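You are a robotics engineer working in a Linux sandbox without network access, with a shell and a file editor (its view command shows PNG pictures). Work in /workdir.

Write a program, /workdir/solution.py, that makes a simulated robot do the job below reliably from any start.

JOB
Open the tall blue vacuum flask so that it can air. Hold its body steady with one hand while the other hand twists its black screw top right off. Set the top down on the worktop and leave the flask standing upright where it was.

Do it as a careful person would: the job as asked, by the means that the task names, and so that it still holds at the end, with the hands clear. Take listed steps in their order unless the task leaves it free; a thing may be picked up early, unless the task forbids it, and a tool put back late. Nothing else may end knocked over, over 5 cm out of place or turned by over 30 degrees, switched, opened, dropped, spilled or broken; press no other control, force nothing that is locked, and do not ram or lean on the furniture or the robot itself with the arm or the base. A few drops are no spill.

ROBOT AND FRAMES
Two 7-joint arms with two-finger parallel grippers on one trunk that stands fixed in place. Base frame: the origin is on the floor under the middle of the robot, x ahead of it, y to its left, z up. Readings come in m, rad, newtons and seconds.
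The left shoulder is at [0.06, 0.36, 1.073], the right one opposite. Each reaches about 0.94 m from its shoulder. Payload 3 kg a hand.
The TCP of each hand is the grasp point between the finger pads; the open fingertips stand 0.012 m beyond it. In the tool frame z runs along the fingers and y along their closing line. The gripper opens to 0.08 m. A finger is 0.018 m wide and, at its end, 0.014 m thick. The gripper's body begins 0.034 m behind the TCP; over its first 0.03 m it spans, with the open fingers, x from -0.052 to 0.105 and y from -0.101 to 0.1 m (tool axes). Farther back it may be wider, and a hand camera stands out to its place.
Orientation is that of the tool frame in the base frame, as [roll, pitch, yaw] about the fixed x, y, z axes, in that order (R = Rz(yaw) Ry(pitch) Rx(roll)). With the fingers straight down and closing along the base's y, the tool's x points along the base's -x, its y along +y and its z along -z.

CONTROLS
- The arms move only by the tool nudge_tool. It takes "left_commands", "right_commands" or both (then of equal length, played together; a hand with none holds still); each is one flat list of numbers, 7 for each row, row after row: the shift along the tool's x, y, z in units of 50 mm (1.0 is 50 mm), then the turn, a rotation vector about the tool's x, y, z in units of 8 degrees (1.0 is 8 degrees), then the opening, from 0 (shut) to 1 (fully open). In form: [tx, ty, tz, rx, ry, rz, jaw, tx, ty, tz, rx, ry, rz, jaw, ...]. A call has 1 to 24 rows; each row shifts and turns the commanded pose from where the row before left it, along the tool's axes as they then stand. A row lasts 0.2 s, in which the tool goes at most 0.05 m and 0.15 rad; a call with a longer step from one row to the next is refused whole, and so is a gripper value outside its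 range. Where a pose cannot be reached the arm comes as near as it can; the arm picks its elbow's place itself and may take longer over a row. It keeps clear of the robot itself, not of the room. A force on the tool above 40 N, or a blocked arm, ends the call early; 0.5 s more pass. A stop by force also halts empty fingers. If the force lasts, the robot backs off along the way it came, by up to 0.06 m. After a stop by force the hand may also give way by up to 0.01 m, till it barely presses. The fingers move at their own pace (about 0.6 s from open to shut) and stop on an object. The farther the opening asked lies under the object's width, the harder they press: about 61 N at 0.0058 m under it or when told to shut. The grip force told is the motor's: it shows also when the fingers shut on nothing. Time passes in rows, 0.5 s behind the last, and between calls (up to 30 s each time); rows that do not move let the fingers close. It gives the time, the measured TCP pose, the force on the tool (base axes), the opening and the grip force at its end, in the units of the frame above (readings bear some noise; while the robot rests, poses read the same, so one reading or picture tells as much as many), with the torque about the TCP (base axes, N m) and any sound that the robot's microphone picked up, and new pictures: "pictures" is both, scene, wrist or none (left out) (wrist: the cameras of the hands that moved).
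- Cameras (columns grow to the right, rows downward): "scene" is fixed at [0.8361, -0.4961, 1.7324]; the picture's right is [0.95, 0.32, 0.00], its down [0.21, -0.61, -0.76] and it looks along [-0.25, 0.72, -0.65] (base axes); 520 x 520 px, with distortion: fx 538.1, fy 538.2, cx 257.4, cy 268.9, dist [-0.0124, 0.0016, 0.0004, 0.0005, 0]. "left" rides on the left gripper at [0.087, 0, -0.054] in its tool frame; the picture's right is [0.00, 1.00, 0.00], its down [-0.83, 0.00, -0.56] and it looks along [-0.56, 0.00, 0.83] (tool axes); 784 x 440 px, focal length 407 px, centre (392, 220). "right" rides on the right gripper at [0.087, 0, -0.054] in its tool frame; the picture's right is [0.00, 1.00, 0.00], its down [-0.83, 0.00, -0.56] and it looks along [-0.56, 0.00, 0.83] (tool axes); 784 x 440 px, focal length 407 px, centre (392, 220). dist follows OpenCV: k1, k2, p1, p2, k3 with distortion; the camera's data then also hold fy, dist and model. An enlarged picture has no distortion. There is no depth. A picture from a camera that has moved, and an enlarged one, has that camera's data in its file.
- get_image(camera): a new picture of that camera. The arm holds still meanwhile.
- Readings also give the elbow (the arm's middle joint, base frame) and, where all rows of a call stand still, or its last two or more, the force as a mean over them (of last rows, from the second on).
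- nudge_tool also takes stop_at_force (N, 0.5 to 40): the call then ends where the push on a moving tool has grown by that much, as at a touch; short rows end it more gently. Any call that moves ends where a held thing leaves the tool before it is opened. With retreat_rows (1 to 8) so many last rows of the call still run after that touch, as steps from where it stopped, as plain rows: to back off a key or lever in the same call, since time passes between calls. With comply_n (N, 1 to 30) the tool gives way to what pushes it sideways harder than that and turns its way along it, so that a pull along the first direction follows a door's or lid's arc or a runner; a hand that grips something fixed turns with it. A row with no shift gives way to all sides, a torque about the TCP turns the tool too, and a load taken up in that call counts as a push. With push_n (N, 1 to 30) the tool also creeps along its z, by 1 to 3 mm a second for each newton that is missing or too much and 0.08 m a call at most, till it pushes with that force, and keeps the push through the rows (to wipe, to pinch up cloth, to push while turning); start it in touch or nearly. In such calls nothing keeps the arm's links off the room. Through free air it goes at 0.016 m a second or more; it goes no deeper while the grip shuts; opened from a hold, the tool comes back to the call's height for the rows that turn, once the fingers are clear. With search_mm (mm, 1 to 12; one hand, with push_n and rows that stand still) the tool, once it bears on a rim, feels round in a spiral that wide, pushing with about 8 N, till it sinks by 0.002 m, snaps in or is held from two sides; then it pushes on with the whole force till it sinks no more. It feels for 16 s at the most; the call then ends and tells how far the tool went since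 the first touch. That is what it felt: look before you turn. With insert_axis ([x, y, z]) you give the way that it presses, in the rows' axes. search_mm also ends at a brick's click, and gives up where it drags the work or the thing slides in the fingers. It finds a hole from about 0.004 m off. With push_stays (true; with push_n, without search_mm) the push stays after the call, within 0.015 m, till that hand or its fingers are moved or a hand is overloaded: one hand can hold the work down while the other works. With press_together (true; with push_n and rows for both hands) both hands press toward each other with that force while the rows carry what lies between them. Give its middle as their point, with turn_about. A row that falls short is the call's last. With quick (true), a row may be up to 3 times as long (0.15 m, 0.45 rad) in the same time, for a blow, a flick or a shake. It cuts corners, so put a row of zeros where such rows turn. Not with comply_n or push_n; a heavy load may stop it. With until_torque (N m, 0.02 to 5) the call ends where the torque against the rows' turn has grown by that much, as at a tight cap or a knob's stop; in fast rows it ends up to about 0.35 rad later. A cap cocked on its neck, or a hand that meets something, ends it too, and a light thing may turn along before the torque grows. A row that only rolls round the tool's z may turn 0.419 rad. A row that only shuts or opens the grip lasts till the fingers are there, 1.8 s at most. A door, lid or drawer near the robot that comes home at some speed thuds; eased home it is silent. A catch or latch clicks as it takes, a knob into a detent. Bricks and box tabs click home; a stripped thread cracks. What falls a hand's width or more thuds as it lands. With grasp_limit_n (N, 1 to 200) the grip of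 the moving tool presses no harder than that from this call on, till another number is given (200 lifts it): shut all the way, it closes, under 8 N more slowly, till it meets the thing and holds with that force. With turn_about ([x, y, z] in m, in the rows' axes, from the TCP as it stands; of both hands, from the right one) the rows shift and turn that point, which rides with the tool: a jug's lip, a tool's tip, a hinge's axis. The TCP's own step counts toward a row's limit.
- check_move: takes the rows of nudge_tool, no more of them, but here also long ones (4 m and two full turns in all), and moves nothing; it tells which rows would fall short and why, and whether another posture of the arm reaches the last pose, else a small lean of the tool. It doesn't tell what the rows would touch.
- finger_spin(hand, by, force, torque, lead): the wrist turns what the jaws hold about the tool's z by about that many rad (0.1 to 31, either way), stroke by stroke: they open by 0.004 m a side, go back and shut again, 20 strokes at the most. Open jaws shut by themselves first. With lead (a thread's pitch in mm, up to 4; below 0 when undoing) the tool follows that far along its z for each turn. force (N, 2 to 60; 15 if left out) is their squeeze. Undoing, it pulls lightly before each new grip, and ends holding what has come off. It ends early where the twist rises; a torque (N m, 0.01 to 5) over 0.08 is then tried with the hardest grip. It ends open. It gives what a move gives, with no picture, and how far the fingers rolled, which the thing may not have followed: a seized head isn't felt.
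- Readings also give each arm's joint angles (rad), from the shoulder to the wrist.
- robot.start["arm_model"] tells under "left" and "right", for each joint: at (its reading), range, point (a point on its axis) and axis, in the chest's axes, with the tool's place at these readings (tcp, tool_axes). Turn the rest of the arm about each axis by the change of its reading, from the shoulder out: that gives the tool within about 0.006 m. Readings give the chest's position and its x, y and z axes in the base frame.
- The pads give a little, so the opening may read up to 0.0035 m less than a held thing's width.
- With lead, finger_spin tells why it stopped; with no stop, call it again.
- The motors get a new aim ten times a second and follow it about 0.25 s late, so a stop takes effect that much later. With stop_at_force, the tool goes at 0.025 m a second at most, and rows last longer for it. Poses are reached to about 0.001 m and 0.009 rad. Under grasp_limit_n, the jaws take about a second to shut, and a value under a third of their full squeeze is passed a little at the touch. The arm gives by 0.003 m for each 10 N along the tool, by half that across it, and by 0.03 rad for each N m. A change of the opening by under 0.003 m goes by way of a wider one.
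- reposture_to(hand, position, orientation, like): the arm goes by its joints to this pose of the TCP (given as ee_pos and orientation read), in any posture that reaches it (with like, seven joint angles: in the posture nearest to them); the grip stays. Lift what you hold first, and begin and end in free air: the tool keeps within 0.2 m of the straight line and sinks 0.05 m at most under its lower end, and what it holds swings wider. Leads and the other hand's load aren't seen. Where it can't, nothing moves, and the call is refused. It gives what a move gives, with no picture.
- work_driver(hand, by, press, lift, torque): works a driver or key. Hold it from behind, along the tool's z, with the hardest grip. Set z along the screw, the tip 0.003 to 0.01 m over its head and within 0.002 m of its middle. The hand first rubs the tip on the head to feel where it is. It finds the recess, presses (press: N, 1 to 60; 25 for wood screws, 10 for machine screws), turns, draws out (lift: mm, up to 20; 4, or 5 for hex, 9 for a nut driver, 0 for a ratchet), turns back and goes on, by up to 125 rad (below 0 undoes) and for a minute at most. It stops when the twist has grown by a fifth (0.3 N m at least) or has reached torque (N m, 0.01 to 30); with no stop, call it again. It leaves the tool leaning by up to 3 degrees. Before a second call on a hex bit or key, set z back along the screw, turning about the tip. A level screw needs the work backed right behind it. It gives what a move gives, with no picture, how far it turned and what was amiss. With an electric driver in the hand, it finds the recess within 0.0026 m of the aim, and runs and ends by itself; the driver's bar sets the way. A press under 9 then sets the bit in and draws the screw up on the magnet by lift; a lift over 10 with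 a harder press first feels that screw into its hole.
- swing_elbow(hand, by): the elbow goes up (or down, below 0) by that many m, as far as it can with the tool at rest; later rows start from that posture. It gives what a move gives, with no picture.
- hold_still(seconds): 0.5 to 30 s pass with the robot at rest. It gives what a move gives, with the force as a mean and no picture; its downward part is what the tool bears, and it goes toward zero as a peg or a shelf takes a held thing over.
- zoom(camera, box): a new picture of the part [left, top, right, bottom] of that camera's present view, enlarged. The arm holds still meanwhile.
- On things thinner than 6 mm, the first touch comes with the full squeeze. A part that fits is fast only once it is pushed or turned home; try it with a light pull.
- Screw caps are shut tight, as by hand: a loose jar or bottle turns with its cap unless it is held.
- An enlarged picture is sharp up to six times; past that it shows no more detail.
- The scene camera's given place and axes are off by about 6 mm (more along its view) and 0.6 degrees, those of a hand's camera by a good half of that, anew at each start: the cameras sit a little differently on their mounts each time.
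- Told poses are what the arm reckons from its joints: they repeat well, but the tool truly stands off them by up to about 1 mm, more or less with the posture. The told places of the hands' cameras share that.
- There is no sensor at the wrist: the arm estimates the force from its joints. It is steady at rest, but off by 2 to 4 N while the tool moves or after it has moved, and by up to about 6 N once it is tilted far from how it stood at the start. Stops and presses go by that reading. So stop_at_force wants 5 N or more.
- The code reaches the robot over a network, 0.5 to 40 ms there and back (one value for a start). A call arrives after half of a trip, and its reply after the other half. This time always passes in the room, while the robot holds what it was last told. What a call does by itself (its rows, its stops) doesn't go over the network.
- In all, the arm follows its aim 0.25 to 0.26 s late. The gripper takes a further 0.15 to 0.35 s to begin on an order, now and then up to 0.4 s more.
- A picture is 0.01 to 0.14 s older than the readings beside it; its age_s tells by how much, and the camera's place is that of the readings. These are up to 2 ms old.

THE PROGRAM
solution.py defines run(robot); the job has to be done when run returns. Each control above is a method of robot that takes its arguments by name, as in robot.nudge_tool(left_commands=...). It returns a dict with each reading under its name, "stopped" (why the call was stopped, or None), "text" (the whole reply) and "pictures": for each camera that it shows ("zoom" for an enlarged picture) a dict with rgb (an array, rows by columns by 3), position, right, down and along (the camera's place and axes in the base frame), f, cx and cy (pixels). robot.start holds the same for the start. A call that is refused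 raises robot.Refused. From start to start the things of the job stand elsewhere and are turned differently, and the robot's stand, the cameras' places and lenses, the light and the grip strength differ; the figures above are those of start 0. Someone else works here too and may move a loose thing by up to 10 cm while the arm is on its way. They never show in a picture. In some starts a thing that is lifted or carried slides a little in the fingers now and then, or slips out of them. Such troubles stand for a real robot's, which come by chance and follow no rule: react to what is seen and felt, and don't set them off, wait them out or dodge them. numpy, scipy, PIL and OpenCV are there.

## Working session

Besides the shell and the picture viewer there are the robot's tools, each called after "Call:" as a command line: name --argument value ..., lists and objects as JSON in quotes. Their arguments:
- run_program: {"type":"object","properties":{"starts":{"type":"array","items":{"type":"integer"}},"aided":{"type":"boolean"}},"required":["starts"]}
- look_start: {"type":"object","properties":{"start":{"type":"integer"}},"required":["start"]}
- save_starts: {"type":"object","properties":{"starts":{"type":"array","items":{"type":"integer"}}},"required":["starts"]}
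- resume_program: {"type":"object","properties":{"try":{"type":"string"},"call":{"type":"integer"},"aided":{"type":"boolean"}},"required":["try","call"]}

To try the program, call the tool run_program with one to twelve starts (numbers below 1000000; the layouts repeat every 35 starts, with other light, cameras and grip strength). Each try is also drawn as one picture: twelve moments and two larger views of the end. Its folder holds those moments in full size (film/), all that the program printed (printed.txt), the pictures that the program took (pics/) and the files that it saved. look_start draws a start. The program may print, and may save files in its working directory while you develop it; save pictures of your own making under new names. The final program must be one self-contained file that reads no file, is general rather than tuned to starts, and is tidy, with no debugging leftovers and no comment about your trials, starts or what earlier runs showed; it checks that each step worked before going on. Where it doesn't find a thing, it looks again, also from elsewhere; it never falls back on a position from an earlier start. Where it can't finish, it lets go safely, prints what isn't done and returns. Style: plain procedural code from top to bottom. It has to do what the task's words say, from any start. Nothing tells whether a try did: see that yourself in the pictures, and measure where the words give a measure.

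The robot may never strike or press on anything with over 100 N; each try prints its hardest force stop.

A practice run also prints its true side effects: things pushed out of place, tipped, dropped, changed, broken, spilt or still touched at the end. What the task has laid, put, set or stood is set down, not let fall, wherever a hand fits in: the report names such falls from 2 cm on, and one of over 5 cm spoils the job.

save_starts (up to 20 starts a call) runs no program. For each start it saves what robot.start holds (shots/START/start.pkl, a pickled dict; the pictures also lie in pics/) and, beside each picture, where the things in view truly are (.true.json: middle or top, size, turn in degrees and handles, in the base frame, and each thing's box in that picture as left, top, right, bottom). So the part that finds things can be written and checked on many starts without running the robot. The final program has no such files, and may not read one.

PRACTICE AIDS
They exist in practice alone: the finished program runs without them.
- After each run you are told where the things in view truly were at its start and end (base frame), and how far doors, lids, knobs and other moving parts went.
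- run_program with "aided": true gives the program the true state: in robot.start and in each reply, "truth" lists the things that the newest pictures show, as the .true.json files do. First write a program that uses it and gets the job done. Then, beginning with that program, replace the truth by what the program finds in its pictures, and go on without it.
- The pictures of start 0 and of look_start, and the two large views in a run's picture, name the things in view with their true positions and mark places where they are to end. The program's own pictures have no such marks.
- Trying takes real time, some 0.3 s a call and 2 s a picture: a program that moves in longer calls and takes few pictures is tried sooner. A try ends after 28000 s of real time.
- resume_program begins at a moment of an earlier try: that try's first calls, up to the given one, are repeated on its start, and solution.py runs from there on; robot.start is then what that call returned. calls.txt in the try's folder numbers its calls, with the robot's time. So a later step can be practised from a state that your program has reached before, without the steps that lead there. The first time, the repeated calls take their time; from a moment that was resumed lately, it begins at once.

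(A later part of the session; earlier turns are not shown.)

```bash
cd /workdir && wc -l dev/main.py && sed -n 1,480p dev/main.py
```

```text
899 dev/main.py
"""Unscrew the black top of the blue vacuum flask and stand it on the worktop.

The farther hand holds the body from the side. The nearer hand grips the top at a slant and
swings round the flask's axis, stroke by stroke, until a light pull finds the top free.
The flask is barely narrower than the open jaws, so each grip is lined up with the hand's own
camera, whose mount is first measured against the finger pads in its picture.
"""
from types import SimpleNamespace

import cv2
import numpy as np
from scipy.ndimage import distance_transform_edt, map_coordinates
from scipy.optimize import least_squares
from scipy.spatial.transform import Rotation

UP = np.array([0.0, 0.0, 1.0])
SIDE = {"left": 1, "right": -1}
OTHER = {"left": "right", "right": "left"}
OPEN, SHUT = 1.0, 0.0

# Sizes in metres. A profile lists (radius, height) from the foot of the flask or rim of the top.
WORKTOP = 0.9
RADIUS = 0.0378
BODY_PROFILE = [(RADIUS, 0.012), (RADIUS, 0.192)]
TOP_PROFILE = [(0.037, 0.0), (0.037, 0.01), (0.0346, 0.0575), (0.034, 0.0608),
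               (0.0321, 0.0635), (0.0294, 0.0654), (0.0261, 0.066)]
TOP_RADIUS = 0.037
MOUTH_RADIUS = 0.0302
TOP_HEIGHT = 0.066
TOP_SEAT = 0.199
NECK_HEIGHT = 0.253
HOLD_HEIGHT = 0.085
PALM = 0.034
RISE_PER_DEGREE = 0.004 / 360

# Outline of one open finger pad in a hand camera's axes (right, down, along).
PAD = np.array([[50.8, 29.8, 98.5], [40.0, 29.8, 98.5], [40.0, 32.6, 101.1], [40.0, 34.1, 99.9],
                [40.0, 36.8, 104.1], [40.0, 39.5, 105.5], [40.0, 43.0, 105.0], [40.0, 45.6, 102.3],
                [40.0, 45.2, 96.7], [40.0, 48.2, 98.3], [40.0, 51.7, 93.2], [48.1, 51.9, 93.2],
                [48.7, 37.8, 84.0], [49.7, 37.6, 84.0]]) / 1000

# Balls (x, y, z, radius in the tool's axes) that fill a hand: fingers, palm, camera and wrist.
HAND = np.array([[0, y, -5, 18] for y in (-48, 48)] + [[0, y, -62, 37] for y in range(-80, 81, 40)]
                + [[87, 0, -60, 35], [0, 0, -120, 50], [0, 0, -200, 60]]) / 1000

# Joint angles near which elbow, wrist and camera all stay above the hand.
HOLD_POSTURE = [0.25, 0.9, 0.3, 1.2, 2.05, 0.7, 0.6]
TWIST_POSTURE = [0.4, 0.4, 0.0, 1.6, -0.5, 0.6, -2.4]


class Unfinished(Exception):
    """A step could not be done."""


# ---------------------------------------------------------------- moving

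def measured(bot, hand):
    """The tool's pose as (position, rotation matrix)."""
    return (np.array(bot.now[hand + "_ee_pos"]),
            Rotation.from_euler("xyz", bot.now[hand + "_orientation"]).as_matrix())


def backed(pose, back, up=0.0):
    """The pose drawn back along the fingers and raised."""
    return pose[0] - back * pose[1][:, 2] + up * UP, pose[1]


def placed(frame, pose):
    """A pose given within a frame, which is a pose itself."""
    return frame[0] + frame[1] @ pose[0], frame[1] @ pose[1]


def turned(heading, pitch=0.0):
    """The turn to a heading and down by a pitch (degrees)."""
    return Rotation.from_euler("ZY", [heading, pitch], degrees=True).as_matrix()


def tool_axes(heading, pitch):
    """Fingers along a heading and pitched down, closing level, camera on top."""
    return turned(heading, pitch) @ np.array([[0.0, 0.0, 1.0], [0.0, -1.0, 0.0], [1.0, 0.0, 0.0]])


def from_shoulder(bot, hand, place):
    """Level distance and bearing (degrees) of a place from a shoulder."""
    start = bot.robot.start
    way = place - np.add(start["chest position"], start["arm_model"][hand]["point"][0])
    return np.hypot(way[..., 0], way[..., 1]), np.degrees(np.arctan2(way[..., 1], way[..., 0]))


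def rows_through(bot, hand, poses, step, turn):
    """Rows that lead from the commanded pose through the given ones."""
    here, axes = bot.aim[hand]
    rows = []
    for there, wanted in poses:
        spin = Rotation.from_matrix(axes.T @ wanted).as_rotvec()
        count = int(max(np.linalg.norm(there - here) / step, np.linalg.norm(spin) / turn)) + 1
        for _ in range(count):
            shift = axes.T @ (there - here) / count
            rows.append([*(shift / 0.05), *(spin / count / np.radians(8)), bot.jaw[hand]])
            axes = axes @ Rotation.from_rotvec(spin / count).as_matrix()
        here = there
    return np.array(rows)


def move(bot, hand, poses, step=0.03, turn=0.1, **options):
    """Go through the poses; returns why the robot stopped early, or None."""
    rows = rows_through(bot, hand, poses, step, turn)
    for first in range(0, len(rows), 24):
        commands = {hand + "_commands": rows[first:first + 24].ravel().tolist()}
        bot.now.update(bot.robot.nudge_tool(**commands, **options))
        if bot.now["stopped"]:
            bot.aim[hand] = measured(bot, hand)
            return bot.now["stopped"]
    bot.aim[hand] = poses[-1]
    return None


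def go(bot, hand, poses, step=0.03, within=0.004, **options):
    """Move through free air and make sure that the tool has arrived."""
    for _ in range(3):
        stop = move(bot, hand, poses, step, **options)
        if stop:
            raise Unfinished(stop)
        miss = np.linalg.norm(measured(bot, hand)[0] - poses[-1][0])
        if miss < within:
            return
        bot.aim[hand], poses = measured(bot, hand), poses[-1:]
    if miss > 0.004:
        raise Unfinished(f"the {hand} hand falls short by {miss:.3f} m")


def reaches(bot, hand, poses):
    """Whether the arm can follow the poses from where it is."""
    rows = rows_through(bot, hand, poses, 0.1, 0.3)
    reply = bot.robot.check_move(**{hand + "_commands": rows.ravel().tolist()})
    return "would fall short" not in reply["text"]


def set_jaw(bot, hand, jaw):
    """Open or shut the fingers; returns their opening."""
    bot.jaw[hand] = jaw
    move(bot, hand, [bot.aim[hand]])
    if jaw == OPEN:
        bot.aim[hand] = measured(bot, hand)
        if bot.now[hand + "_gripper_width"] < 0.079:
            bot.now.update(bot.robot.hold_still(seconds=1.0))
    return bot.now[hand + "_gripper_width"]


def holds(bot, hand):
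    """Whether the fingers are shut on something as wide as the flask or its top."""
    return bot.jaw[hand] == SHUT and 0.058 < bot.now[hand + "_gripper_width"] < 0.078


def arm_shape(bot, hand, joints):
    """Each joint's point and axis, and the tool's pose, at these joint angles."""
    model = bot.robot.start["arm_model"][hand]
    turn, shift = np.eye(3), np.array(bot.robot.start["chest position"])
    points, axes = [], []
    for point, axis, angle in zip(np.array(model["point"]), np.array(model["axis"]),
                                  np.subtract(joints, model["at"])):
        points.append(turn @ point + shift)
        axes.append(turn @ axis)
        turn = turn @ cv2.Rodrigues(axis * angle)[0]
        shift = points[-1] - turn @ point
    return points, axes, (turn @ model["tcp"] + shift, turn @ np.transpose(model["tool_axes"]))


def solve_joints(bot, hand, pose, joints):
    """Joint angles near the given ones for a pose, and by how much they miss it."""
    low, high = (np.array(bot.robot.start["arm_model"][hand]["range"]) + [0.05, -0.05]).T
    low[3] = 0.55
    for _ in range(40):
        points, axes, (tcp, tool) = arm_shape(bot, hand, joints)
        miss = np.r_[pose[0] - tcp, 0.3 * Rotation.from_matrix(pose[1] @ tool.T).as_rotvec()]
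        if np.linalg.norm(miss) < 2e-4:
            break
        jacobian = np.vstack([np.cross(axes, tcp - points).T, 0.3 * np.transpose(axes)])
        change = jacobian.T @ np.linalg.solve(jacobian @ jacobian.T + 1e-4 * np.eye(6), miss)
        joints = np.clip(joints + change * min(1, 0.3 / np.abs(change).max()), low, high)
    return joints, np.linalg.norm(miss)


def keeps_clear(pose, foot, forearm=()):
    """Whether a hand in this pose, and points of its forearm, stay off worktop and flask."""
    centres = np.vstack([pose[0] + HAND[:, :3] @ pose[1].T, *forearm])
    radii = np.r_[HAND[:, 3], np.full(len(forearm), 0.07)]
    heights = centres[:, 2] - WORKTOP
    on_axis = foot + np.outer(np.minimum(heights, NECK_HEIGHT - 0.02), UP)
    gaps = np.minimum(heights, np.linalg.norm(centres - on_axis, axis=1) - RADIUS - 0.006)
    return (gaps - radii).min() > 0.004


def rehearse(bot, hand, joints, poses, foot):
    """Joint angles at the end of a path; None if the arm would fall short or touch on the way."""
    for (here, axes), (there, wanted) in zip(poses, poses[1:]):
        spin = Rotation.from_matrix(axes.T @ wanted).as_rotvec()
        count = int(max(np.linalg.norm(there - here) / 0.04, np.linalg.norm(spin) / 0.25)) + 2
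        for part in np.linspace(0, 1, count):
            pose = here + part * (there - here), axes @ cv2.Rodrigues(part * spin)[0]
            joints, miss = solve_joints(bot, hand, pose, joints)
            elbow, wrist = arm_shape(bot, hand, joints)[0][3:5]
            if miss > 0.001 or not keeps_clear(pose, foot, np.linspace(elbow, wrist, 8)):
                return None
    return list(joints)


def reposture(bot, hand, pose, joints):
    """Swing the arm to a pose in free air, in the posture nearest to the joint angles."""
    bot.now.update(bot.robot.reposture_to(
        hand=hand, position=pose[0].tolist(), like=[float(angle) for angle in joints],
        orientation=Rotation.from_matrix(pose[1]).as_euler("xyz").tolist()))
    bot.aim[hand] = measured(bot, hand)
    if bot.now["stopped"]:
        raise Unfinished(bot.now["stopped"])
    bot.aim[hand] = pose


def stand_ready(bot, hand, grip, ready, joints):
    """Bring the hand to the ready pose in a posture from which it can go on to the grip."""
    for pose in (grip, ((grip[0] + ready[0]) / 2, ready[1]), ready):
        joints, _ = solve_joints(bot, hand, pose, joints)
    reposture(bot, hand, ready, joints)


# ---------------------------------------------------------------- seeing

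def camera_axes(picture):
    return np.array([picture["right"], picture["down"], picture["along"]]).T


def pixels(picture, local):
    """Pixel places of points given in the camera's axes."""
    flat = local[..., :2] / np.maximum(local[..., 2:], 1e-3)
    return flat * picture["f"] + [picture["cx"] - 0.5, picture["cy"] - 0.5]


def project(picture, points):
    return pixels(picture, (points - picture["position"]) @ camera_axes(picture))


def sample(image, places):
    """Image values at pixel places; NaN outside the picture."""
    return map_coordinates(image, [places[..., 1], places[..., 0]], order=1, cval=np.nan)


def colours(picture):
    """Smoothed red, green and blue planes; NaN where the hand's own fingers hide the view."""
    rgb = cv2.GaussianBlur(picture["rgb"].astype(np.float32), (0, 0), 0.9)
    for finger in picture.get("fingers", []):
        cv2.fillConvexPoly(rgb, finger, (np.nan,) * 3)
    return np.moveaxis(rgb, 2, 0)


def darkness(picture):
    return -np.log(colours(picture).mean(axis=0) + 60)


def blueness(picture):
    red, _, blue = colours(picture)
    return (blue - red) / (blue + red + 15)


def along_outline(picture, corners, gap):
    """Points every few pixels along a polygon in the camera's axes, with outward normals."""
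    places = pixels(picture, corners)
    sides = np.roll(places, -1, axis=0) - places
    lengths = np.linalg.norm(sides, axis=1) + 1e-9
    starts = np.r_[0, np.cumsum(lengths)]
    stops = np.linspace(0, starts[-1], int(np.clip(starts[-1] / gap, 20, 600)) + 2)[1:-1]
    side = np.searchsorted(starts, stops) - 1
    part = ((stops - starts[side]) / lengths[side])[:, None]
    first, second = corners[side], np.roll(corners, -1, axis=0)[side]
    part = part * first[:, 2:] / (part * first[:, 2:] + (1 - part) * second[:, 2:])
    sense = np.sign(cv2.contourArea(places.astype(np.float32), True))
    return first + part * (second - first), sense * sides[side, ::-1] * [1, -1] / lengths[side, None]


def measure_mount(picture):
    """Shift and roll of the open finger pads from where the told camera would see them."""
    image = darkness(picture)
    pads = [along_outline(picture, PAD * [side, 1, 1], 4) for side in (-1, 1)]
    points, normals = (np.vstack(part) for part in zip(*pads))
    mount = np.zeros(4)
    for step, shifts, rolls, width in ((0.001, 10, 0, 4), (0.0004, 3, 2, 2), (0.0001, 3, 2, 1)):
        span = np.arange(-shifts, shifts + 1) * step
        roll = np.arange(-rolls, rolls + 1) * step * 15
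        trials = mount + np.stack(np.meshgrid(span, span, 2 * span, roll), -1).reshape(-1, 1, 4)
        places = pixels(picture, points + trials[..., :3] + trials[..., 3:] * np.cross(UP, points))
        contrast = sample(image, places - width * normals) - sample(image, places + width * normals)
        scores = np.nan_to_num(np.tanh(contrast / 0.4)).mean(axis=1)
        mount = trials[scores.argmax(), 0]
    return scores.max(), mount


def look(bot, camera, calibrate=False, zoom_on=None):
    """A new picture, whole or enlarged round a place; a hand camera's is corrected for its mount."""
    picture = bot.robot.get_image(camera=camera)["pictures"][camera]
    if zoom_on is not None:
        middle = np.clip(project(picture, zoom_on), 80, np.array(picture["rgb"].shape[1::-1]) - 80)
        box = np.r_[middle - 80, middle + 80].astype(int).tolist()
        picture = bot.robot.zoom(camera=camera, box=box)["pictures"]["zoom"]
    if camera == "scene":
        return picture
    if calibrate:
        bot.mount[camera] = max(bot.mount[camera], measure_mount(picture), key=lambda m: m[0])
    mount = bot.mount[camera][1]
    axes = camera_axes(picture) @ Rotation.from_rotvec(-mount[3] * UP).as_matrix()
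    finger = np.array([[0.037, 0.028, 0.099], [0.057, 0.028, 0.099], [0.09, 0.07, 0.099],
                       [0.036, 0.07, 0.099]])
    fingers = [pixels(picture, finger * [side, 1, 1] + mount[:3]).astype(np.int32)
               for side in (-1, 1)]
    return dict(picture, position=picture["position"] - axes @ mount[:3], right=axes[:, 0],
                down=axes[:, 1], along=axes[:, 2], fingers=fingers)


def solid(profile):
    """Points on an upright solid of revolution."""
    angles = np.linspace(0, 2 * np.pi, 90, endpoint=False)
    return np.array([(r * np.cos(a), r * np.sin(a), z) for r, z in profile for a in angles])


def silhouette(picture, points, gap=5):
    """Points on the outline of a convex solid, with outward normals in the picture."""
    local = (points - picture["position"]) @ camera_axes(picture)
    hull = cv2.convexHull(pixels(picture, local).astype(np.float32), returnPoints=False)[:, 0]
    outline, normals = along_outline(picture, local[hull], gap)
    return outline @ np.linalg.inv(camera_axes(picture)) + picture["position"], normals


def fit_outline(picture, image, shape, place, contrast, height_doubt, band=(-1.0, 1.0)):
    """Shift a solid until its outline, within a band of heights, lies on falling edges.

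    Returns its place and the share of the visible outline that then lies on an edge.
    """
    height = place[2]
    for reach in (25, 10, 4, 3):
        outline, normals = silhouette(picture, shape + place)
        places, outline = project(picture, outline), outline - place
        offsets = np.arange(-reach - 1.5, reach + 1.6, 0.5)
        across = sample(image, places[:, None] + offsets[:, None] * normals[:, None])
        fall = np.nan_to_num(across[:, :-6] - across[:, 6:])
        edges = places + offsets[3:-3][fall.argmax(axis=1), None] * normals
        seen = (np.isfinite(sample(image, places))
                & (outline[:, 2] > band[0]) & (outline[:, 2] < band[1]))
        used = seen & (fall.max(axis=1) > contrast)
        if used.sum() < 10:
            return place, 0.0

        def misses(trial):
            gaps = (project(picture, outline[used] + trial) - edges[used]) * normals[used]
            return np.r_[gaps.sum(axis=1), np.full(20, (trial[2] - height) / height_doubt)]

        best = least_squares(misses, place, loss="cauchy", f_scale=max(1, reach / 5),
                             x_scale=0.001, bounds=(place - 0.03, place + 0.03))
        place = best.x
    return place, np.sum(np.abs(best.fun[:-20]) < 1.5) / seen.sum()


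def fit_body(picture, foot):
    """The middle of the flask's foot, refined from a nearby guess; None if it is not there."""
    ceiling = min(BODY_PROFILE[1][1], picture["position"][2] - WORKTOP)
    shape = solid([BODY_PROFILE[0], (RADIUS, ceiling)])
    place, share = fit_outline(picture, blueness(picture), shape, foot, 0.04, 0.0003,
                               (0.02, ceiling - 0.005))
    return np.r_[place[:2], WORKTOP] if share > 0.65 else None


def fit_top(picture, rim):
    """The middle of the upright top's rim, refined from a guess; None if it is not there."""
    place, share = fit_outline(picture, darkness(picture), solid(TOP_PROFILE), rim, 0.06, 0.02)
    return place if share > 0.5 else None


def mean_seen(values, least):
    """Mean of each row's visible values; NaN where fewer than that share is visible."""
    count = np.isfinite(values).sum(axis=1)
    return np.nansum(values, axis=1) / np.where(count > least * values.shape[1], count, np.nan)


def worktop_grid(step):
    """Points all over the plane of the worktop in front of the robot."""
    x, y = np.meshgrid(np.arange(0.45, 1.2, step), np.arange(-0.7, 0.7, step), indexing="ij")
    return np.stack([x, y, np.full_like(x, WORKTOP)], axis=-1)


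def search_flask(picture):
    """Where a blue column of the flask's size stands on the worktop; None if none shows."""
    feet = worktop_grid(0.005).reshape(-1, 3)
    toward = (picture["position"] - feet) * [1, 1, 0]
    toward /= np.linalg.norm(toward, axis=1, keepdims=True) + 1e-9
    image = blueness(picture)
    image = np.clip((image - np.nanmedian(image) - 0.12) / 0.15, 0, 1)

    def blue_share(angles, radius, heights, least):
        ways = [np.cos(a) * toward + np.sin(a) * np.cross(UP, toward) for a in np.radians(angles)]
        points = np.stack([feet + radius * way + z * UP for way in ways for z in heights], axis=1)
        return mean_seen(sample(image, project(picture, points)), least)

    heights = np.linspace(0.02, 0.188, 7)
    inside = np.nan_to_num(blue_share((-55, 0, 55), RADIUS, heights, 0.25))
    beside = np.nan_to_num(blue_share((-90, 90), 1.2 * RADIUS, heights, 0.25), nan=1.0)
    ends = np.nan_to_num(blue_share((-30, 0, 30), RADIUS, (0.0, 0.206, 0.215), 0.0))
    scores = inside - beside - 0.3 * ends
    return feet[scores.argmax()] if scores.max() > 0.75 else None


def search_top(picture):
    """For each point of the worktop's grid, how much it looks like a black thing of the top's size."""
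    middles = worktop_grid(0.005).reshape(-1, 3) + TOP_RADIUS * UP
    toward = picture["position"] - middles
    across = np.cross(toward, picture["down"])
    across, upward = (way / np.linalg.norm(way, axis=1, keepdims=True)
                      for way in (across, np.cross(toward, across)))
    dark, blue = (image - np.nanmedian(image) for image in (darkness(picture), blueness(picture)))
    image = np.clip((dark - 0.2) / 0.25, 0, 1) * (blue > -0.08) * (blue < 0.25)

    def black_share(radii):
        points = np.stack([middles + radius * (np.cos(a) * across + np.sin(a) * upward)
                           for radius in radii for a in np.radians(range(0, 360, 30))], axis=1)
        return mean_seen(sample(image, project(picture, points)), 0.55)

    return np.nan_to_num(black_share((0.015, 0.03)) - black_share((0.056,)))


def match_loose_top(picture, image, middle, turn):
    """How well the outline and mouth of the top, so turned, meet edges near a place, and where."""
    shape, mouth = ((solid(profile) - TOP_HEIGHT / 2 * UP) @ turn.T
                    for profile in (TOP_PROFILE, [(MOUTH_RADIUS, 0.0)]))
    middle = np.r_[middle[:2], WORKTOP - shape[:, 2].min()]
    sight = middle - picture["position"]
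    parts = [shape, mouth] if sight @ turn[:, 2] > 0.4 * np.linalg.norm(sight) else [shape]
    for step in (0.003, 0.001, 0.0003):
        outlines = [silhouette(picture, part + middle, 3) for part in parts]
        points, normals = (np.vstack(part) for part in zip(*outlines))
        shifts = step * np.array([(x, y, 0) for x in range(-7, 8) for y in range(-7, 8)])
        places = project(picture, points + shifts[:, None])
        width = max(2.0, step * picture["f"] / np.linalg.norm(sight))
        contrast = sample(image, places - width * normals) - sample(image, places + width * normals)
        scores = np.nan_to_num(mean_seen(np.tanh(contrast / 0.12), 0.5))
        middle = middle + shifts[scores.argmax()]
    return scores.max(), middle


def fit_loose_top(pictures, middle, turns):
    """The middle and turn with which the top rests on the worktop; None if it is not there."""
    images = [darkness(picture) for picture in pictures]
    fits = []
    for turn in turns:
        scores, middles = zip(*(match_loose_top(picture, image, middle, turn)
                                for picture, image in zip(pictures, images)))
        fits.append((np.mean(scores) - 10 * np.linalg.norm(middles[0] - middles[-1]), middles[0], turn))
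    score, middle, turn = max(fits, key=lambda fit: fit[0])
    return (middle, turn) if score > 0.38 else None


def find_flask(bot, cameras):
    """The flask's rough place; if no camera shows it, the hands look from elsewhere."""
    for outward in (0.0, 0.12, -0.17):
        for camera in cameras:
            if outward and camera != "scene":
                here, axes = bot.aim[camera]
                move(bot, camera, [(here + [-0.04, outward * SIDE[camera], 0.05], axes)])
            foot = search_flask(look(bot, camera))
            if foot is not None:
                return foot
    raise Unfinished("the flask is nowhere to be seen")


def blur(image, size):
    return cv2.GaussianBlur(image, (0, 0), size)


def worktop_room(pictures):
    """Grid points of the worktop and how far each lies from its edge or from any thing on it.

    Two pictures from different places are laid onto the worktop's plane. Their grain matches
    only where a surface lies in that plane; flat things on it stand out by colour or contrast.
    """
    step = 0.0025
```

```bash
cd /workdir && sed -n 481,1000p dev/main.py
```

```text
    grid = worktop_grid(step)
    views = np.array([[np.log(sample(plane, project(picture, grid)) + 15)
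                       for plane in colours(picture)] for picture in pictures])
    seen = np.isfinite(views).all(axis=(0, 1))
    views = np.where(np.isfinite(views), views, np.nanmedian(views, axis=(2, 3), keepdims=True))
    first, second = (np.tanh((blur(light, 0.7) - blur(light, 2.5)) / 0.02)
                     for light in views.mean(axis=1))
    match = blur(first * second, 5) / blur((first ** 2 + second ** 2) / 2 + 0.02, 5)
    level = seen & (match > 0.5)
    if not level.any():
        return grid, np.zeros(seen.shape)
    red, green, blue = views[0]
    warm, tint, light = (plane - np.median(plane[level])
                         for plane in (red - blue, green - (red + blue) / 2, green))
    grey = np.clip(128 + 80 * light, 0, 255).astype(np.uint8)
    detail = (grey - cv2.medianBlur(grey, 21).astype(float)) / 80
    bare = (level & (np.abs(blur(warm, 2.5)) < 0.15) & (np.abs(blur(tint, 2.5)) < 0.06)
            & (np.abs(blur(detail, 0.8)) < 0.3))
    return grid, distance_transform_edt(np.pad(bare, 1))[1:-1, 1:-1] * step


# ---------------------------------------------------------------- grips

def body_grip(bot, hand, foot):
    """A level grip on the body, coming from the hand's own side, with the palm just clear."""
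    distance, bearing = from_shoulder(bot, hand, foot)
    axes = tool_axes(bearing - SIDE[hand] * np.interp(distance, [0.75, 0.92], [35, 22]), 2)
    return foot + HOLD_HEIGHT * UP - 0.003 * axes[:, 2], axes


def plan_strokes(bot, hand, foot):
    """The steepest pitch that the reach allows, and the headings of a stroke (degrees)."""
    distance, bearing = from_shoulder(bot, hand, foot)
    inward = np.interp(distance, [0.87, 0.93], [42, 28])
    first, last = sorted([bearing - SIDE[hand] * 16, bearing + SIDE[hand] * inward])
    return SimpleNamespace(first=first, last=last, middle=(first + last) / 2,
                           pitch=np.interp(distance, [0.66, 0.8, 0.88, 0.92], [72, 56, 37, 27]))


def top_grip(rim, heading, pitch):
    """A slanted grip on the upright top, as deep as its edge lets the palm come."""
    short, slant = np.interp(pitch, [27, 65], [0.0055, 0.0]), np.radians(pitch)
    depth = (PALM - (TOP_RADIUS - short) * abs(np.cos(slant))) / np.sin(slant)
    return (rim + (TOP_HEIGHT - depth) * UP - short * tool_axes(heading, 0)[:, 2],
            tool_axes(heading, pitch))


def swing(rim, first, last, pitch, rise=0.0, back=0.0):
    """Poses that carry the grip round the top's axis while it rises."""
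    parts = np.linspace(0, 1, int(abs(last - first) / 5) + 2)
    return [backed(top_grip(rim, first + part * (last - first), pitch), back, part * rise)
            for part in parts]


def survey_pose(hand, foot, heading, number):
    """One of a few poses from which a hand sees the worktop on its side of the flask."""
    ahead, beside = [(-0.1, 0.15), (-0.14, 0.23), (-0.08, 0.28), (-0.05, 0.2)][number]
    return foot + [ahead, SIDE[hand] * beside, 0.38], tool_axes(heading, 45)


def is_lying(turn):
    return abs(turn[2, 2]) < 0.5


def fallen_grips(turn):
    """Grips in a fallen top's own frame, each with the turn in which it then puts the top down.

    Those round its side stand it up. Those on its ends can only lay it where there is more room.
    """
    middle, lying = np.zeros(3), turned(0, 90)
    rests = [turned(heading, over) for heading in range(0, 360, 15) for over in (0, 180)]
    grips = [(placed((middle, rest.T), top_grip(-TOP_HEIGHT / 2 * UP, 0, pitch)), rest)
             for pitch in (60, 45, 75, 28, 118) for rest in rests]
    grips.sort(key=lambda option: round(abs((turn @ option[0][1])[2, 1]), 2))
    if is_lying(turn):
        grips += [(placed((middle, lying.T), (0.027 * UP, tool_axes(heading, pitch))), lying)
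                  for pitch in (75, 90, 60, 105, 45, 120, 30) for heading in (90, -90)]
    return grips


def plan_pick(bot, hand, top, spots, foot):
    """A way to take the fallen top to a spot that stays in reach and off the flask, or None."""
    gaps = [np.linalg.norm((np.linspace(top[0], spot) - foot)[:, :2], axis=1) for spot in spots]
    spots = [spot for spot, gap in zip(spots, gaps) if gap.min() > min(0.11, gap[0] - 0.002)]
    for grip, rest in fallen_grips(top[1]):
        pick = placed(top, grip)
        if not keeps_clear(pick, foot):
            continue
        height, headings = ((TOP_RADIUS, (0, 180, 25, 205, -25, 155)) if is_lying(rest)
                            else (TOP_HEIGHT / 2, range(0, 360, 30)))
        puts = [(spot + height * UP, turned(heading) @ rest)
                for spot in spots for heading in headings]
        puts.sort(key=lambda put: -round(np.trace(put[1].T @ top[1]), 2))
        near = backed(pick, 0.09)
        above = near[0] + [0.3, 0.3, 0.9] * (bot.parked[hand][0][0] - near[0]), near[1]
        way_in = [above, near, pick]
        for roll in (-2.4, -0.8, 0.8, 2.0):
            ready = rehearse(bot, hand, TWIST_POSTURE[:6] + [roll], way_in[::-1], foot)
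            lifted = ready and rehearse(bot, hand, ready, way_in + [backed(pick, 0, 0.05)], foot)
            for put in puts if lifted else []:
                down = placed(put, grip)
                way = [backed(pick, 0, 0.05), backed(down, 0, 0.05), down, backed(down, 0.11, 0.02)]
                if keeps_clear(down, foot) and rehearse(bot, hand, lifted, way, foot):
                    return SimpleNamespace(grip=grip, above=above, joints=ready, put=put)
    return None


# ---------------------------------------------------------------- steps of the job

def spread_arms(bot):
    """Park each hand in front of its own shoulder, where it has room to turn over."""
    for hand in SIDE:
        here, axes = bot.aim[hand]
        go(bot, hand, [(np.array([0.45, 0.4 * SIDE[hand], max(here[2], WORKTOP + 0.42)]), axes)])
        bot.parked[hand] = bot.aim[hand], bot.now[hand + "_joint angles"]


def withdraw(bot, hand):
    """Lower what hangs in the hand until it rests, let go, draw back and up, and park."""
    if np.allclose(bot.aim[hand][0], bot.parked[hand][0][0]):
        return
    if holds(bot, hand) and bot.aim[hand][1][2, 2] < -0.2:
        move(bot, hand, [backed(bot.aim[hand], 0, WORKTOP - bot.aim[hand][0][2])], 0.004,
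             stop_at_force=6)
    set_jaw(bot, hand, OPEN)
    here = bot.aim[hand]
    if here[0][2] < WORKTOP + 0.37:
        move(bot, hand, [backed(here, 0.035)], 0.01)
        away = backed(here, 0.06 + 0.12 * np.hypot(*here[1][:2, 2]) ** 2)
        away = backed(away, 0, max(0.0, WORKTOP + 0.4 - away[0][2]))
        move(bot, hand, [backed(here, 0.05, 0.06), away], 0.02)
    reposture(bot, hand, *bot.parked[hand])


def take_up_places(bot, job):
    """Give each hand its part and bring both near the flask, looking at it."""
    twister = min(SIDE, key=lambda hand: from_shoulder(bot, hand, job.foot)[0])
    if twister != job.twister:
        for hand in (job.twister, job.holder):
            withdraw(bot, hand)
    job.twister, job.holder = twister, OTHER[twister]
    body = body_grip(bot, job.holder, job.foot)
    stand_ready(bot, job.holder, body, backed(body, 0.22, 0.11), HOLD_POSTURE)
    stand_over_worktop(bot, twister, job.foot)


def stand_over_worktop(bot, hand, foot):
    """Bring the hand above its side of the flask, in a posture fit for twisting."""
    plan = plan_strokes(bot, hand, foot)
    top = top_grip(foot + TOP_SEAT * UP, plan.middle, plan.pitch)
    stand_ready(bot, hand, top, survey_pose(hand, foot, plan.middle, 0), TWIST_POSTURE)


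def close_in_on_body(bot, hand, foot):
    """Step up to the flask, looking at each step, and grip it; returns its place or None."""
    for back, step in ((0.15, 0.03), (0.09, 0.02), (0.055, 0.015), (0.014, 0.01)):
        grip = body_grip(bot, hand, foot)
        lined_up = [backed(grip, 0.05)] if back < 0.05 else []
        go(bot, hand, lined_up + [backed(grip, back)], step, 0.0012 if back < 0.06 else 0.004)
        found = fit_body(look(bot, hand), foot)
        if found is None or np.linalg.norm(found - foot) > 0.002 + 0.16 * back:
            break
        foot = found
    else:
        go(bot, hand, [body_grip(bot, hand, foot)], 0.005, 0.0012)
        set_jaw(bot, hand, SHUT)
        if holds(bot, hand):
            return foot
        set_jaw(bot, hand, OPEN)
    go(bot, hand, [backed(grip, 0.16), backed(grip, 0.22, 0.1)], 0.02)
    return None


def hold_flask(bot, job):
    """Find the flask and grip its body; begin again if it has been moved meanwhile."""
    job.foot = find_flask(bot, ["left", "right", "scene"])
    spread_arms(bot)
    for _ in range(4):
        take_up_places(bot, job)
        picture = look(bot, job.holder, calibrate=True)
        foot = search_flask(picture)
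        if foot is not None and np.linalg.norm(foot - job.foot) < 0.04:
            foot = close_in_on_body(bot, job.holder, foot)
            if foot is not None:
                job.foot, job.rim = foot, foot + TOP_SEAT * UP
                job.plan = plan_strokes(bot, job.twister, foot)
                return
        job.foot = find_flask(bot, [job.holder, "scene", job.twister])
    raise Unfinished("the flask's body could not be gripped")


def choose_spots(bot, hand, foot):
    """Bare places for the top on the hand's side of the flask, best first."""
    plan = plan_strokes(bot, hand, foot)
    pictures, spots = [], []
    while len(pictures) < 4 and not spots:
        go(bot, hand, [survey_pose(hand, foot, plan.middle, len(pictures))])
        pictures.append(look(bot, hand, calibrate=True))
        if len(pictures) < 2:
            continue
        grid, room = worktop_room(pictures[-2:])
        ahead, beside = grid[..., 0] - foot[0], SIDE[hand] * (grid[..., 1] - foot[1])
        reach = 0.67 + 0.225 * np.cos(np.radians(plan.pitch - 23))
        fit = ((room > 0.06) & (beside > 0.18) & (beside < 0.33) & (np.abs(ahead) < 0.15)
               & (from_shoulder(bot, hand, grid)[0] < reach))
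        merit = np.minimum(room, 0.12) - 0.3 * np.hypot(ahead - 0.02, beside - 0.19)
        while fit.any() and len(spots) < 6:
            spots.append(grid[fit][merit[fit].argmax()])
            fit &= np.linalg.norm(grid - spots[-1], axis=-1) > 0.06
    return spots


def see_top_on_neck(bot, job):
    """Measure the top's place anew; returns whether it sits on the flask's neck."""
    rim = fit_top(look(bot, job.twister), job.rim)
    if rim is None or np.linalg.norm(rim - job.foot - (TOP_SEAT + 0.008) * UP) > 0.025:
        return False
    job.rim = rim
    return True


def locate_top(bot, job):
    """Look for the top on the flask from up to three sides; returns whether it is there."""
    plan = job.plan
    for heading, back in ((plan.middle, 0.1), (plan.middle + 15, 0.14), (plan.middle - 15, 0.08)):
        go(bot, job.twister, [backed(top_grip(job.rim, heading, plan.pitch), back, 0.02)])
        if see_top_on_neck(bot, job):
            return True
    return False


def trim_strokes(bot, job):
    """Shorten the stroke at either end until the arm can follow it."""
    plan = job.plan
    for end in ("first", "last"):
        for heading in np.linspace(getattr(plan, end), plan.middle, 7):
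            setattr(plan, end, heading)
            beyond = heading + 0.1 * (heading - plan.middle)
            if reaches(bot, job.twister, swing(job.rim, plan.middle, beyond, plan.pitch, 0.012)):
                break
    if plan.last - plan.first < 15:
        raise Unfinished("the top is too far away to be turned")


def grip_top(bot, job, heading):
    """Swing the open hand to the start of a stroke, line it up on the top and shut it."""
    hand, plan = job.twister, job.plan
    for back in (0.048, 0.06, 0.08, 0.048):
        guess = job.rim
        go(bot, hand, swing(guess, heading, plan.first, plan.pitch, back=back), 0.015, 0.0012)
        heading = plan.first
        if see_top_on_neck(bot, job) and np.linalg.norm(job.rim - guess) < 0.005:
            break
    else:
        raise Unfinished("the top was lost from sight")
    grip = top_grip(job.rim, plan.first, plan.pitch)
    go(bot, hand, [backed(grip, 0.043), grip], 0.01, 0.002)
    set_jaw(bot, hand, SHUT)
    if not holds(bot, hand):
        raise Unfinished("the fingers missed the top")


def unscrew_top(bot, job):
    """Turn the top anticlockwise until a light pull lifts it, then raise it clear of the neck."""
    hand, plan = job.twister, job.plan
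    heading, stroke = plan.middle, plan.last - plan.first
    for _ in range(int(4 * 360 / stroke)):
        grip_top(bot, job, heading)
        heading = plan.last
        poses = swing(job.rim, plan.first, plan.last, plan.pitch, stroke * RISE_PER_DEGREE)
        stop = move(bot, hand, poses + poses[-1:])
        if stop:
            raise Unfinished(stop)
        job.rim = job.rim + stroke * RISE_PER_DEGREE * UP
        height, force = measured(bot, hand)[0][2], bot.now[hand + "_ft_force"][2]
        move(bot, hand, [backed(poses[-1], 0, 0.005)] * 3, 0.002)
        if not holds(bot, job.holder):
            raise Unfinished("the flask's body left the holding hand")
        if measured(bot, hand)[0][2] > height + 0.0033 and bot.now[hand + "_ft_force"][2] > force - 6:
            rise = WORKTOP + NECK_HEIGHT + 0.005 - job.rim[2]
            lift = swing(job.rim + 0.015 * UP, plan.last, plan.middle, plan.pitch, rise)
            if not move(bot, hand, lift, 0.008, stop_at_force=10) or not holds(bot, hand):
                return
        move(bot, hand, poses[-1:], 0.005)
        set_jaw(bot, hand, OPEN)
    raise Unfinished("the top does not come off")


def set_down(bot, hand, grip, puts):
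    """Lower the top at the first of the places where it finds footing, let go and look at it.

    Returns whether it rests there; it does not if it has left the fingers on the way.
    """
    start = bot.aim[hand]
    for put in puts:
        down = placed(put, grip)
        over = backed(down, 0, max(0.05, start[0][2] - down[0][2]))
        touched = (holds(bot, hand) and not move(bot, hand, [over, backed(down, 0, 0.04)])
                   and move(bot, hand, [backed(down, 0, -0.012)], 0.0025, stop_at_force=6))
        if not holds(bot, hand):
            set_jaw(bot, hand, OPEN)
            return False
        if touched and measured(bot, hand)[0][2] < down[0][2] + 0.025:
            set_jaw(bot, hand, OPEN)
            move(bot, hand, [backed(bot.aim[hand], 0.04), backed(bot.aim[hand], 0.11, 0.02)], 0.012)
            return fit_loose_top([look(bot, hand)], put[0], [put[1]]) is not None
        move(bot, hand, [backed(bot.aim[hand], 0, over[0][2] - bot.aim[hand][0][2])])
    move(bot, hand, [start])
    raise Unfinished("the top found no footing on the worktop")


def open_flask(bot, job):
    """Hold the body, twist the top off and stand it on the worktop; returns whether it stands."""
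    hold_flask(bot, job)
    hand, plan = job.twister, job.plan
    job.spots = {hand: choose_spots(bot, hand, job.foot)}
    if not job.spots[hand]:
        raise Unfinished("there is no bare place for the top")
    puts = [(spot + TOP_HEIGHT / 2 * UP, np.eye(3)) for spot in job.spots[hand]]
    for _ in range(4):
        job.opened = not locate_top(bot, job)
        if job.opened:
            break
        trim_strokes(bot, job)
        unscrew_top(bot, job)
        job.opened = set_down(bot, hand, top_grip(-TOP_HEIGHT / 2 * UP, plan.middle, plan.pitch), puts)
        if job.opened:
            return True
        print("The top has got away from the fingers; looking for it.")
        go(bot, hand, [backed(bot.aim[hand], 0, WORKTOP + 0.36 - bot.aim[hand][0][2])])
    return False


def inspect_find(bot, place):
    """Look down on a place from two sides; returns how the top rests there, or None."""
    hand = min(SIDE, key=lambda hand: from_shoulder(bot, hand, place)[0])
    pictures = []
    for aside in ([-0.1, 0.0, 0.37], [-0.16, 0.2 * SIDE[hand], 0.35]):
        distance, bearing = from_shoulder(bot, hand, place + aside)
        pose = place + aside - max(0, distance - 0.8) * turned(bearing)[:, 0], tool_axes(bearing, 45)
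        stand_ready(bot, hand, pose, pose, TWIST_POSTURE)
        pictures.append(look(bot, hand, zoom_on=place + TOP_RADIUS * UP))
    withdraw(bot, hand)
    lying = [turned(heading, 90) for heading in range(0, 360, 6)]
    return fit_loose_top(pictures, place, [turned(0), turned(0, 180)] + lying)


def find_fallen_top(bot):
    """Search the worktop from several places; returns the top's middle and turn."""
    grid = worktop_grid(0.005).reshape(-1, 3)
    in_reach = np.minimum(*(from_shoulder(bot, hand, grid)[0] for hand in SIDE)) < 1.0
    for ahead, outward in ((0.1, -0.05), (0.16, -0.27), (0.16, 0.15), (0.0, -0.15)):
        scores = np.zeros(len(grid))
        for hand in SIDE:
            parked = bot.aim[hand]
            go(bot, hand, [(parked[0] + [ahead, outward * SIDE[hand], 0.0], parked[1])])
            scores = np.maximum(scores, in_reach * search_top(look(bot, hand)))
            go(bot, hand, [parked])
        top = scores.max() > 0.62 and inspect_find(bot, grid[scores.argmax()])
        if top:
            return top
    raise Unfinished("the top is nowhere to be seen on the worktop")


def retrieve_top(bot, job):
    """Pick the fallen top up and put it on a bare spot; returns whether it stands there."""
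    top = find_fallen_top(bot)
    for hand in (job.twister, job.holder):
        if hand not in job.spots:
            stand_over_worktop(bot, hand, job.foot)
            job.spots[hand] = choose_spots(bot, hand, job.foot)
        plan = plan_pick(bot, hand, top, job.spots[hand], job.foot)
        if plan:
            break
    else:
        raise Unfinished("the top lies where no hand can take it")
    reposture(bot, hand, plan.above, plan.joints)
    near = backed(placed(top, plan.grip), 0.09)
    go(bot, hand, [(near[0] + 0.25 * (plan.above[0] - near[0]), near[1])])
    for back, spin in ((0.09, 5), (0.055, 2)):
        go(bot, hand, [backed(placed(top, plan.grip), back)], 0.005, stop_at_force=10)
        spins = range(-3 * spin, 4 * spin, spin) if is_lying(top[1]) else [0]
        top = fit_loose_top([look(bot, hand)], top[0], [turned(angle) @ top[1] for angle in spins])
        if top is None:
            raise Unfinished("the top was lost from sight")
    pick = placed(top, plan.grip)
    go(bot, hand, [backed(pick, 0.05), pick], 0.005, stop_at_force=8)
    set_jaw(bot, hand, SHUT)
    if not holds(bot, hand):
        raise Unfinished("the fingers missed the top")
    move(bot, hand, [backed(pick, 0, 0.05)], 0.015)
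    return set_down(bot, hand, plan.grip, [plan.put]) and not is_lying(plan.put[1])


def run(robot):
    bot = SimpleNamespace(robot=robot, now=dict(robot.start), jaw=dict.fromkeys(SIDE, OPEN))
    bot.aim = {hand: measured(bot, hand) for hand in SIDE}
    bot.parked = {hand: (bot.aim[hand], bot.now[hand + "_joint angles"]) for hand in SIDE}
    bot.mount = {hand: measure_mount(robot.start["pictures"][hand]) for hand in SIDE}
    job = SimpleNamespace(twister="left", holder="right", opened=False)
    standing, setbacks = False, []
    try:
        for _ in range(8):
            try:
                standing = retrieve_top(bot, job) if job.opened else open_flask(bot, job)
            except (Unfinished, robot.Refused) as why:
                print("Setback:", why)
                setbacks.append(str(why))
            for hand in (job.twister, job.holder):
                withdraw(bot, hand)
            if standing or len(setbacks) > len(set(setbacks)) + 1:
                break
        if not standing:
            raise Unfinished("the top is not set down" if job.opened else "the flask is not open")
        if np.linalg.norm(find_flask(bot, ["left", "right", "scene"]) - job.foot) > 0.03:
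            raise Unfinished("the flask does not stand where it was")
        print("Done: the flask stands open where it was, and its top stands on the worktop.")
    except (Unfinished, robot.Refused) as why:
        print("Not done:", why)
```

```bash
cd /workdir && cat dev/wrap.py dev/x2.py dev/ed.py dev/lg.sh dev/rs.py; ls runs | tail -30
```

```text
# ======== development logging
import pickle, inspect, traceback
np.set_printoptions(precision=4, suppress=True, linewidth=200)
def log(*a):
    with open('log.txt', 'a') as f: print(*a, file=f)
SH = []
def traced(name):
    f = globals()[name]
    def g(*a, **k):
        r = f(*a, **k)
        if name == 'match_loose_top': SH.append(round(float(r[0]), 2)); return r
        if name == 'fit_loose_top' and len(a[0]) == 2: SH[:] = [round((x + y) / 2, 2) for x, y in zip(SH[::2], SH[1::2])]
        log('  =', name, ' '.join(str(r).split()), sorted(SH)[-3:] or ''); SH.clear(); return r
    globals()[name] = g
for n in ('fit_outline', 'search_flask', 'measure_mount', 'choose_spots', 'plan_strokes', 'fit_loose_top', 'match_loose_top', 'plan_pick'):
    if n in globals(): traced(n)
_look = look; CNT = [0]
def look(bot, camera, *a, **k):
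    p = _look(bot, camera, *a, **k); CNT[0] += 1
    pickle.dump(dict(p, truth=bot.robot.last.get('truth'), now={k: v for k, v in bot.now.items() if k != 'pictures'}), open(f'look_{CNT[0]:02d}_{camera}_{inspect.stack()[1].function}.pkl', 'wb')); return p
class Spy:
    def __init__(s, r): s.r = r; s.start = r.start; s.Refused = r.Refused; s.n = 0
    def __getattr__(s, name):
        def call(**k):
            who = '/'.join(f.function for f in inspect.stack(0)[1:5] if f.function not in ('move', 'go', 'run', 'g', 'look', '<module>'))
            s.n += 1
            try: r = getattr(s.r, name)(**k)
            except s.Refused as e: log(s.n, 'REFUSED', name, who, e); raise
            s.last = r
            h = k.get('hand') or ('left' if 'left_commands' in k else 'right')
            if name in ('get_image', 'zoom'):
                log(s.n, 'look', k['camera'], who, [(t['centre'], t['yaw'], t['tilt']) for t in r.get('truth') or [] if 'flask' in t['name']])
            elif name == 'check_move': log(s.n, 'check', r['text'])
            else:
                extra = [l for l in r['text'].split('\n') if not l.startswith(('left_', 'right_', 'chest', 'clock')) and 'joints allow' not in l]
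                log(s.n, name[:5], h[0], who, r['clock'], r[h + '_ee_pos'], 'F', r[h + '_ft_force'], 'w', r[h + '_gripper_width'], 'q', np.round(r[h + '_joint angles'], 2).tolist(), *extra)
            return r
        return call
_run = run
def run(robot):
    try: _run(Spy(robot))
    except Exception as e: log(traceback.format_exc()); print('CRASH', repr(e))


# ======== development: let the top fall on purpose, to practise the recovery
_set_down = set_down; DROPPED = []
def set_down(bot, hand, grip, puts):
    if len(DROPPED) >= 3 or is_lying(puts[0][1]) or not holds(bot, hand): return _set_down(bot, hand, grip, puts)
    DROPPED.append(1)
    rng = np.random.default_rng(int(bot.aim[hand][0][0] * 1e6))
    h = bot.aim[hand][0][2]
    down = placed(puts[0], grip)
    up = rng.uniform(0.08, 0.15)
    move(bot, hand, [backed(down, 0, max(0.05, h - down[0][2])), backed(down, 0, up)])
    p, a = bot.aim[hand]
    t = rng.uniform(0, 6.28)
    tilt = Rotation.from_rotvec(0.5 * np.r_[np.cos(t), np.sin(t), 0])
    move(bot, hand, [(p, tilt.as_matrix() @ a)])
    set_jaw(bot, hand, OPEN)
    move(bot, hand, [(p + 0.05 * UP, a)])
    return False
class Ed:
    def __init__(s,f='/workdir/dev/main.py'): s.f=f; s.s=open(f).read()
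    def rep(s,a,b):
        assert s.s.count(a)==1,(s.s.count(a),a); s.s=s.s.replace(a,b)
    def swap(s,a,b,new):
        i=s.s.index(a); j=s.s.index(b,i) if b else len(s.s); s.s=s.s[:i]+new+s.s[j:]
    def save(s): open(s.f,'w').write(s.s)
#!/bin/bash
sed 's/q \[[^]]*\]//; s/np.float64//; s/; the commanded pose is now the measured one//; s/\/open_flask//; s/nudge //' /workdir/runs/$1/log.txt | awk -v a=$2 -v b=$3 '$1+0>=a{f=1} $1+0>b{f=0} f' | cut -c1-${4:-220}
import sys,glob,re,numpy as np
from numpy import array
for d in sorted(glob.glob('/workdir/runs/'+sys.argv[1]+'*')):
    o=[]
    for l in open(d+'/log.txt'):
        if '= fit_loose_top' in l:
            b=l.split('fit_loose_top ')[1];sh=eval(b[b.rindex('['):])[-1]
            t=eval(b[:b.rindex('[')])
            o.append('none/%.2f'%sh if t is None else '(%.3f %.3f %s)/%.2f'%(*t[0][:2],'%.0f'%np.degrees(np.arctan2(t[1][1,2],t[1][0,2])) if abs(t[1][2,2])<.5 else 'up' if t[1][2,2]>0 else 'inv',sh))
        elif '= plan_pick' in l:o.append('noplan' if 'None' in l else 'PLAN')
        elif re.search('leant|REFUSED|left the tool|blocked|thud|limit|fall short|fell short',l):o.append('\n    !'+re.sub(r'\[.*?\]','',l.strip())[:170]+'\n   ')
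    print(d[18:],*o[:int(sys.argv[2]) if len(sys.argv)>2 else 12])
012_start19
012_start22
012_start25
012_start26
012_start27
012_start4
012_start9
013_start1
013_start11
013_start13
013_start16
013_start18
013_start19
013_start22
013_start26
013_start27
013_start9
014_start16
015_start1
015_start13
015_start16
015_start28
015_start29
015_start30
015_start31
015_start32
015_start33
015_start34
016_start1
017_start1
```

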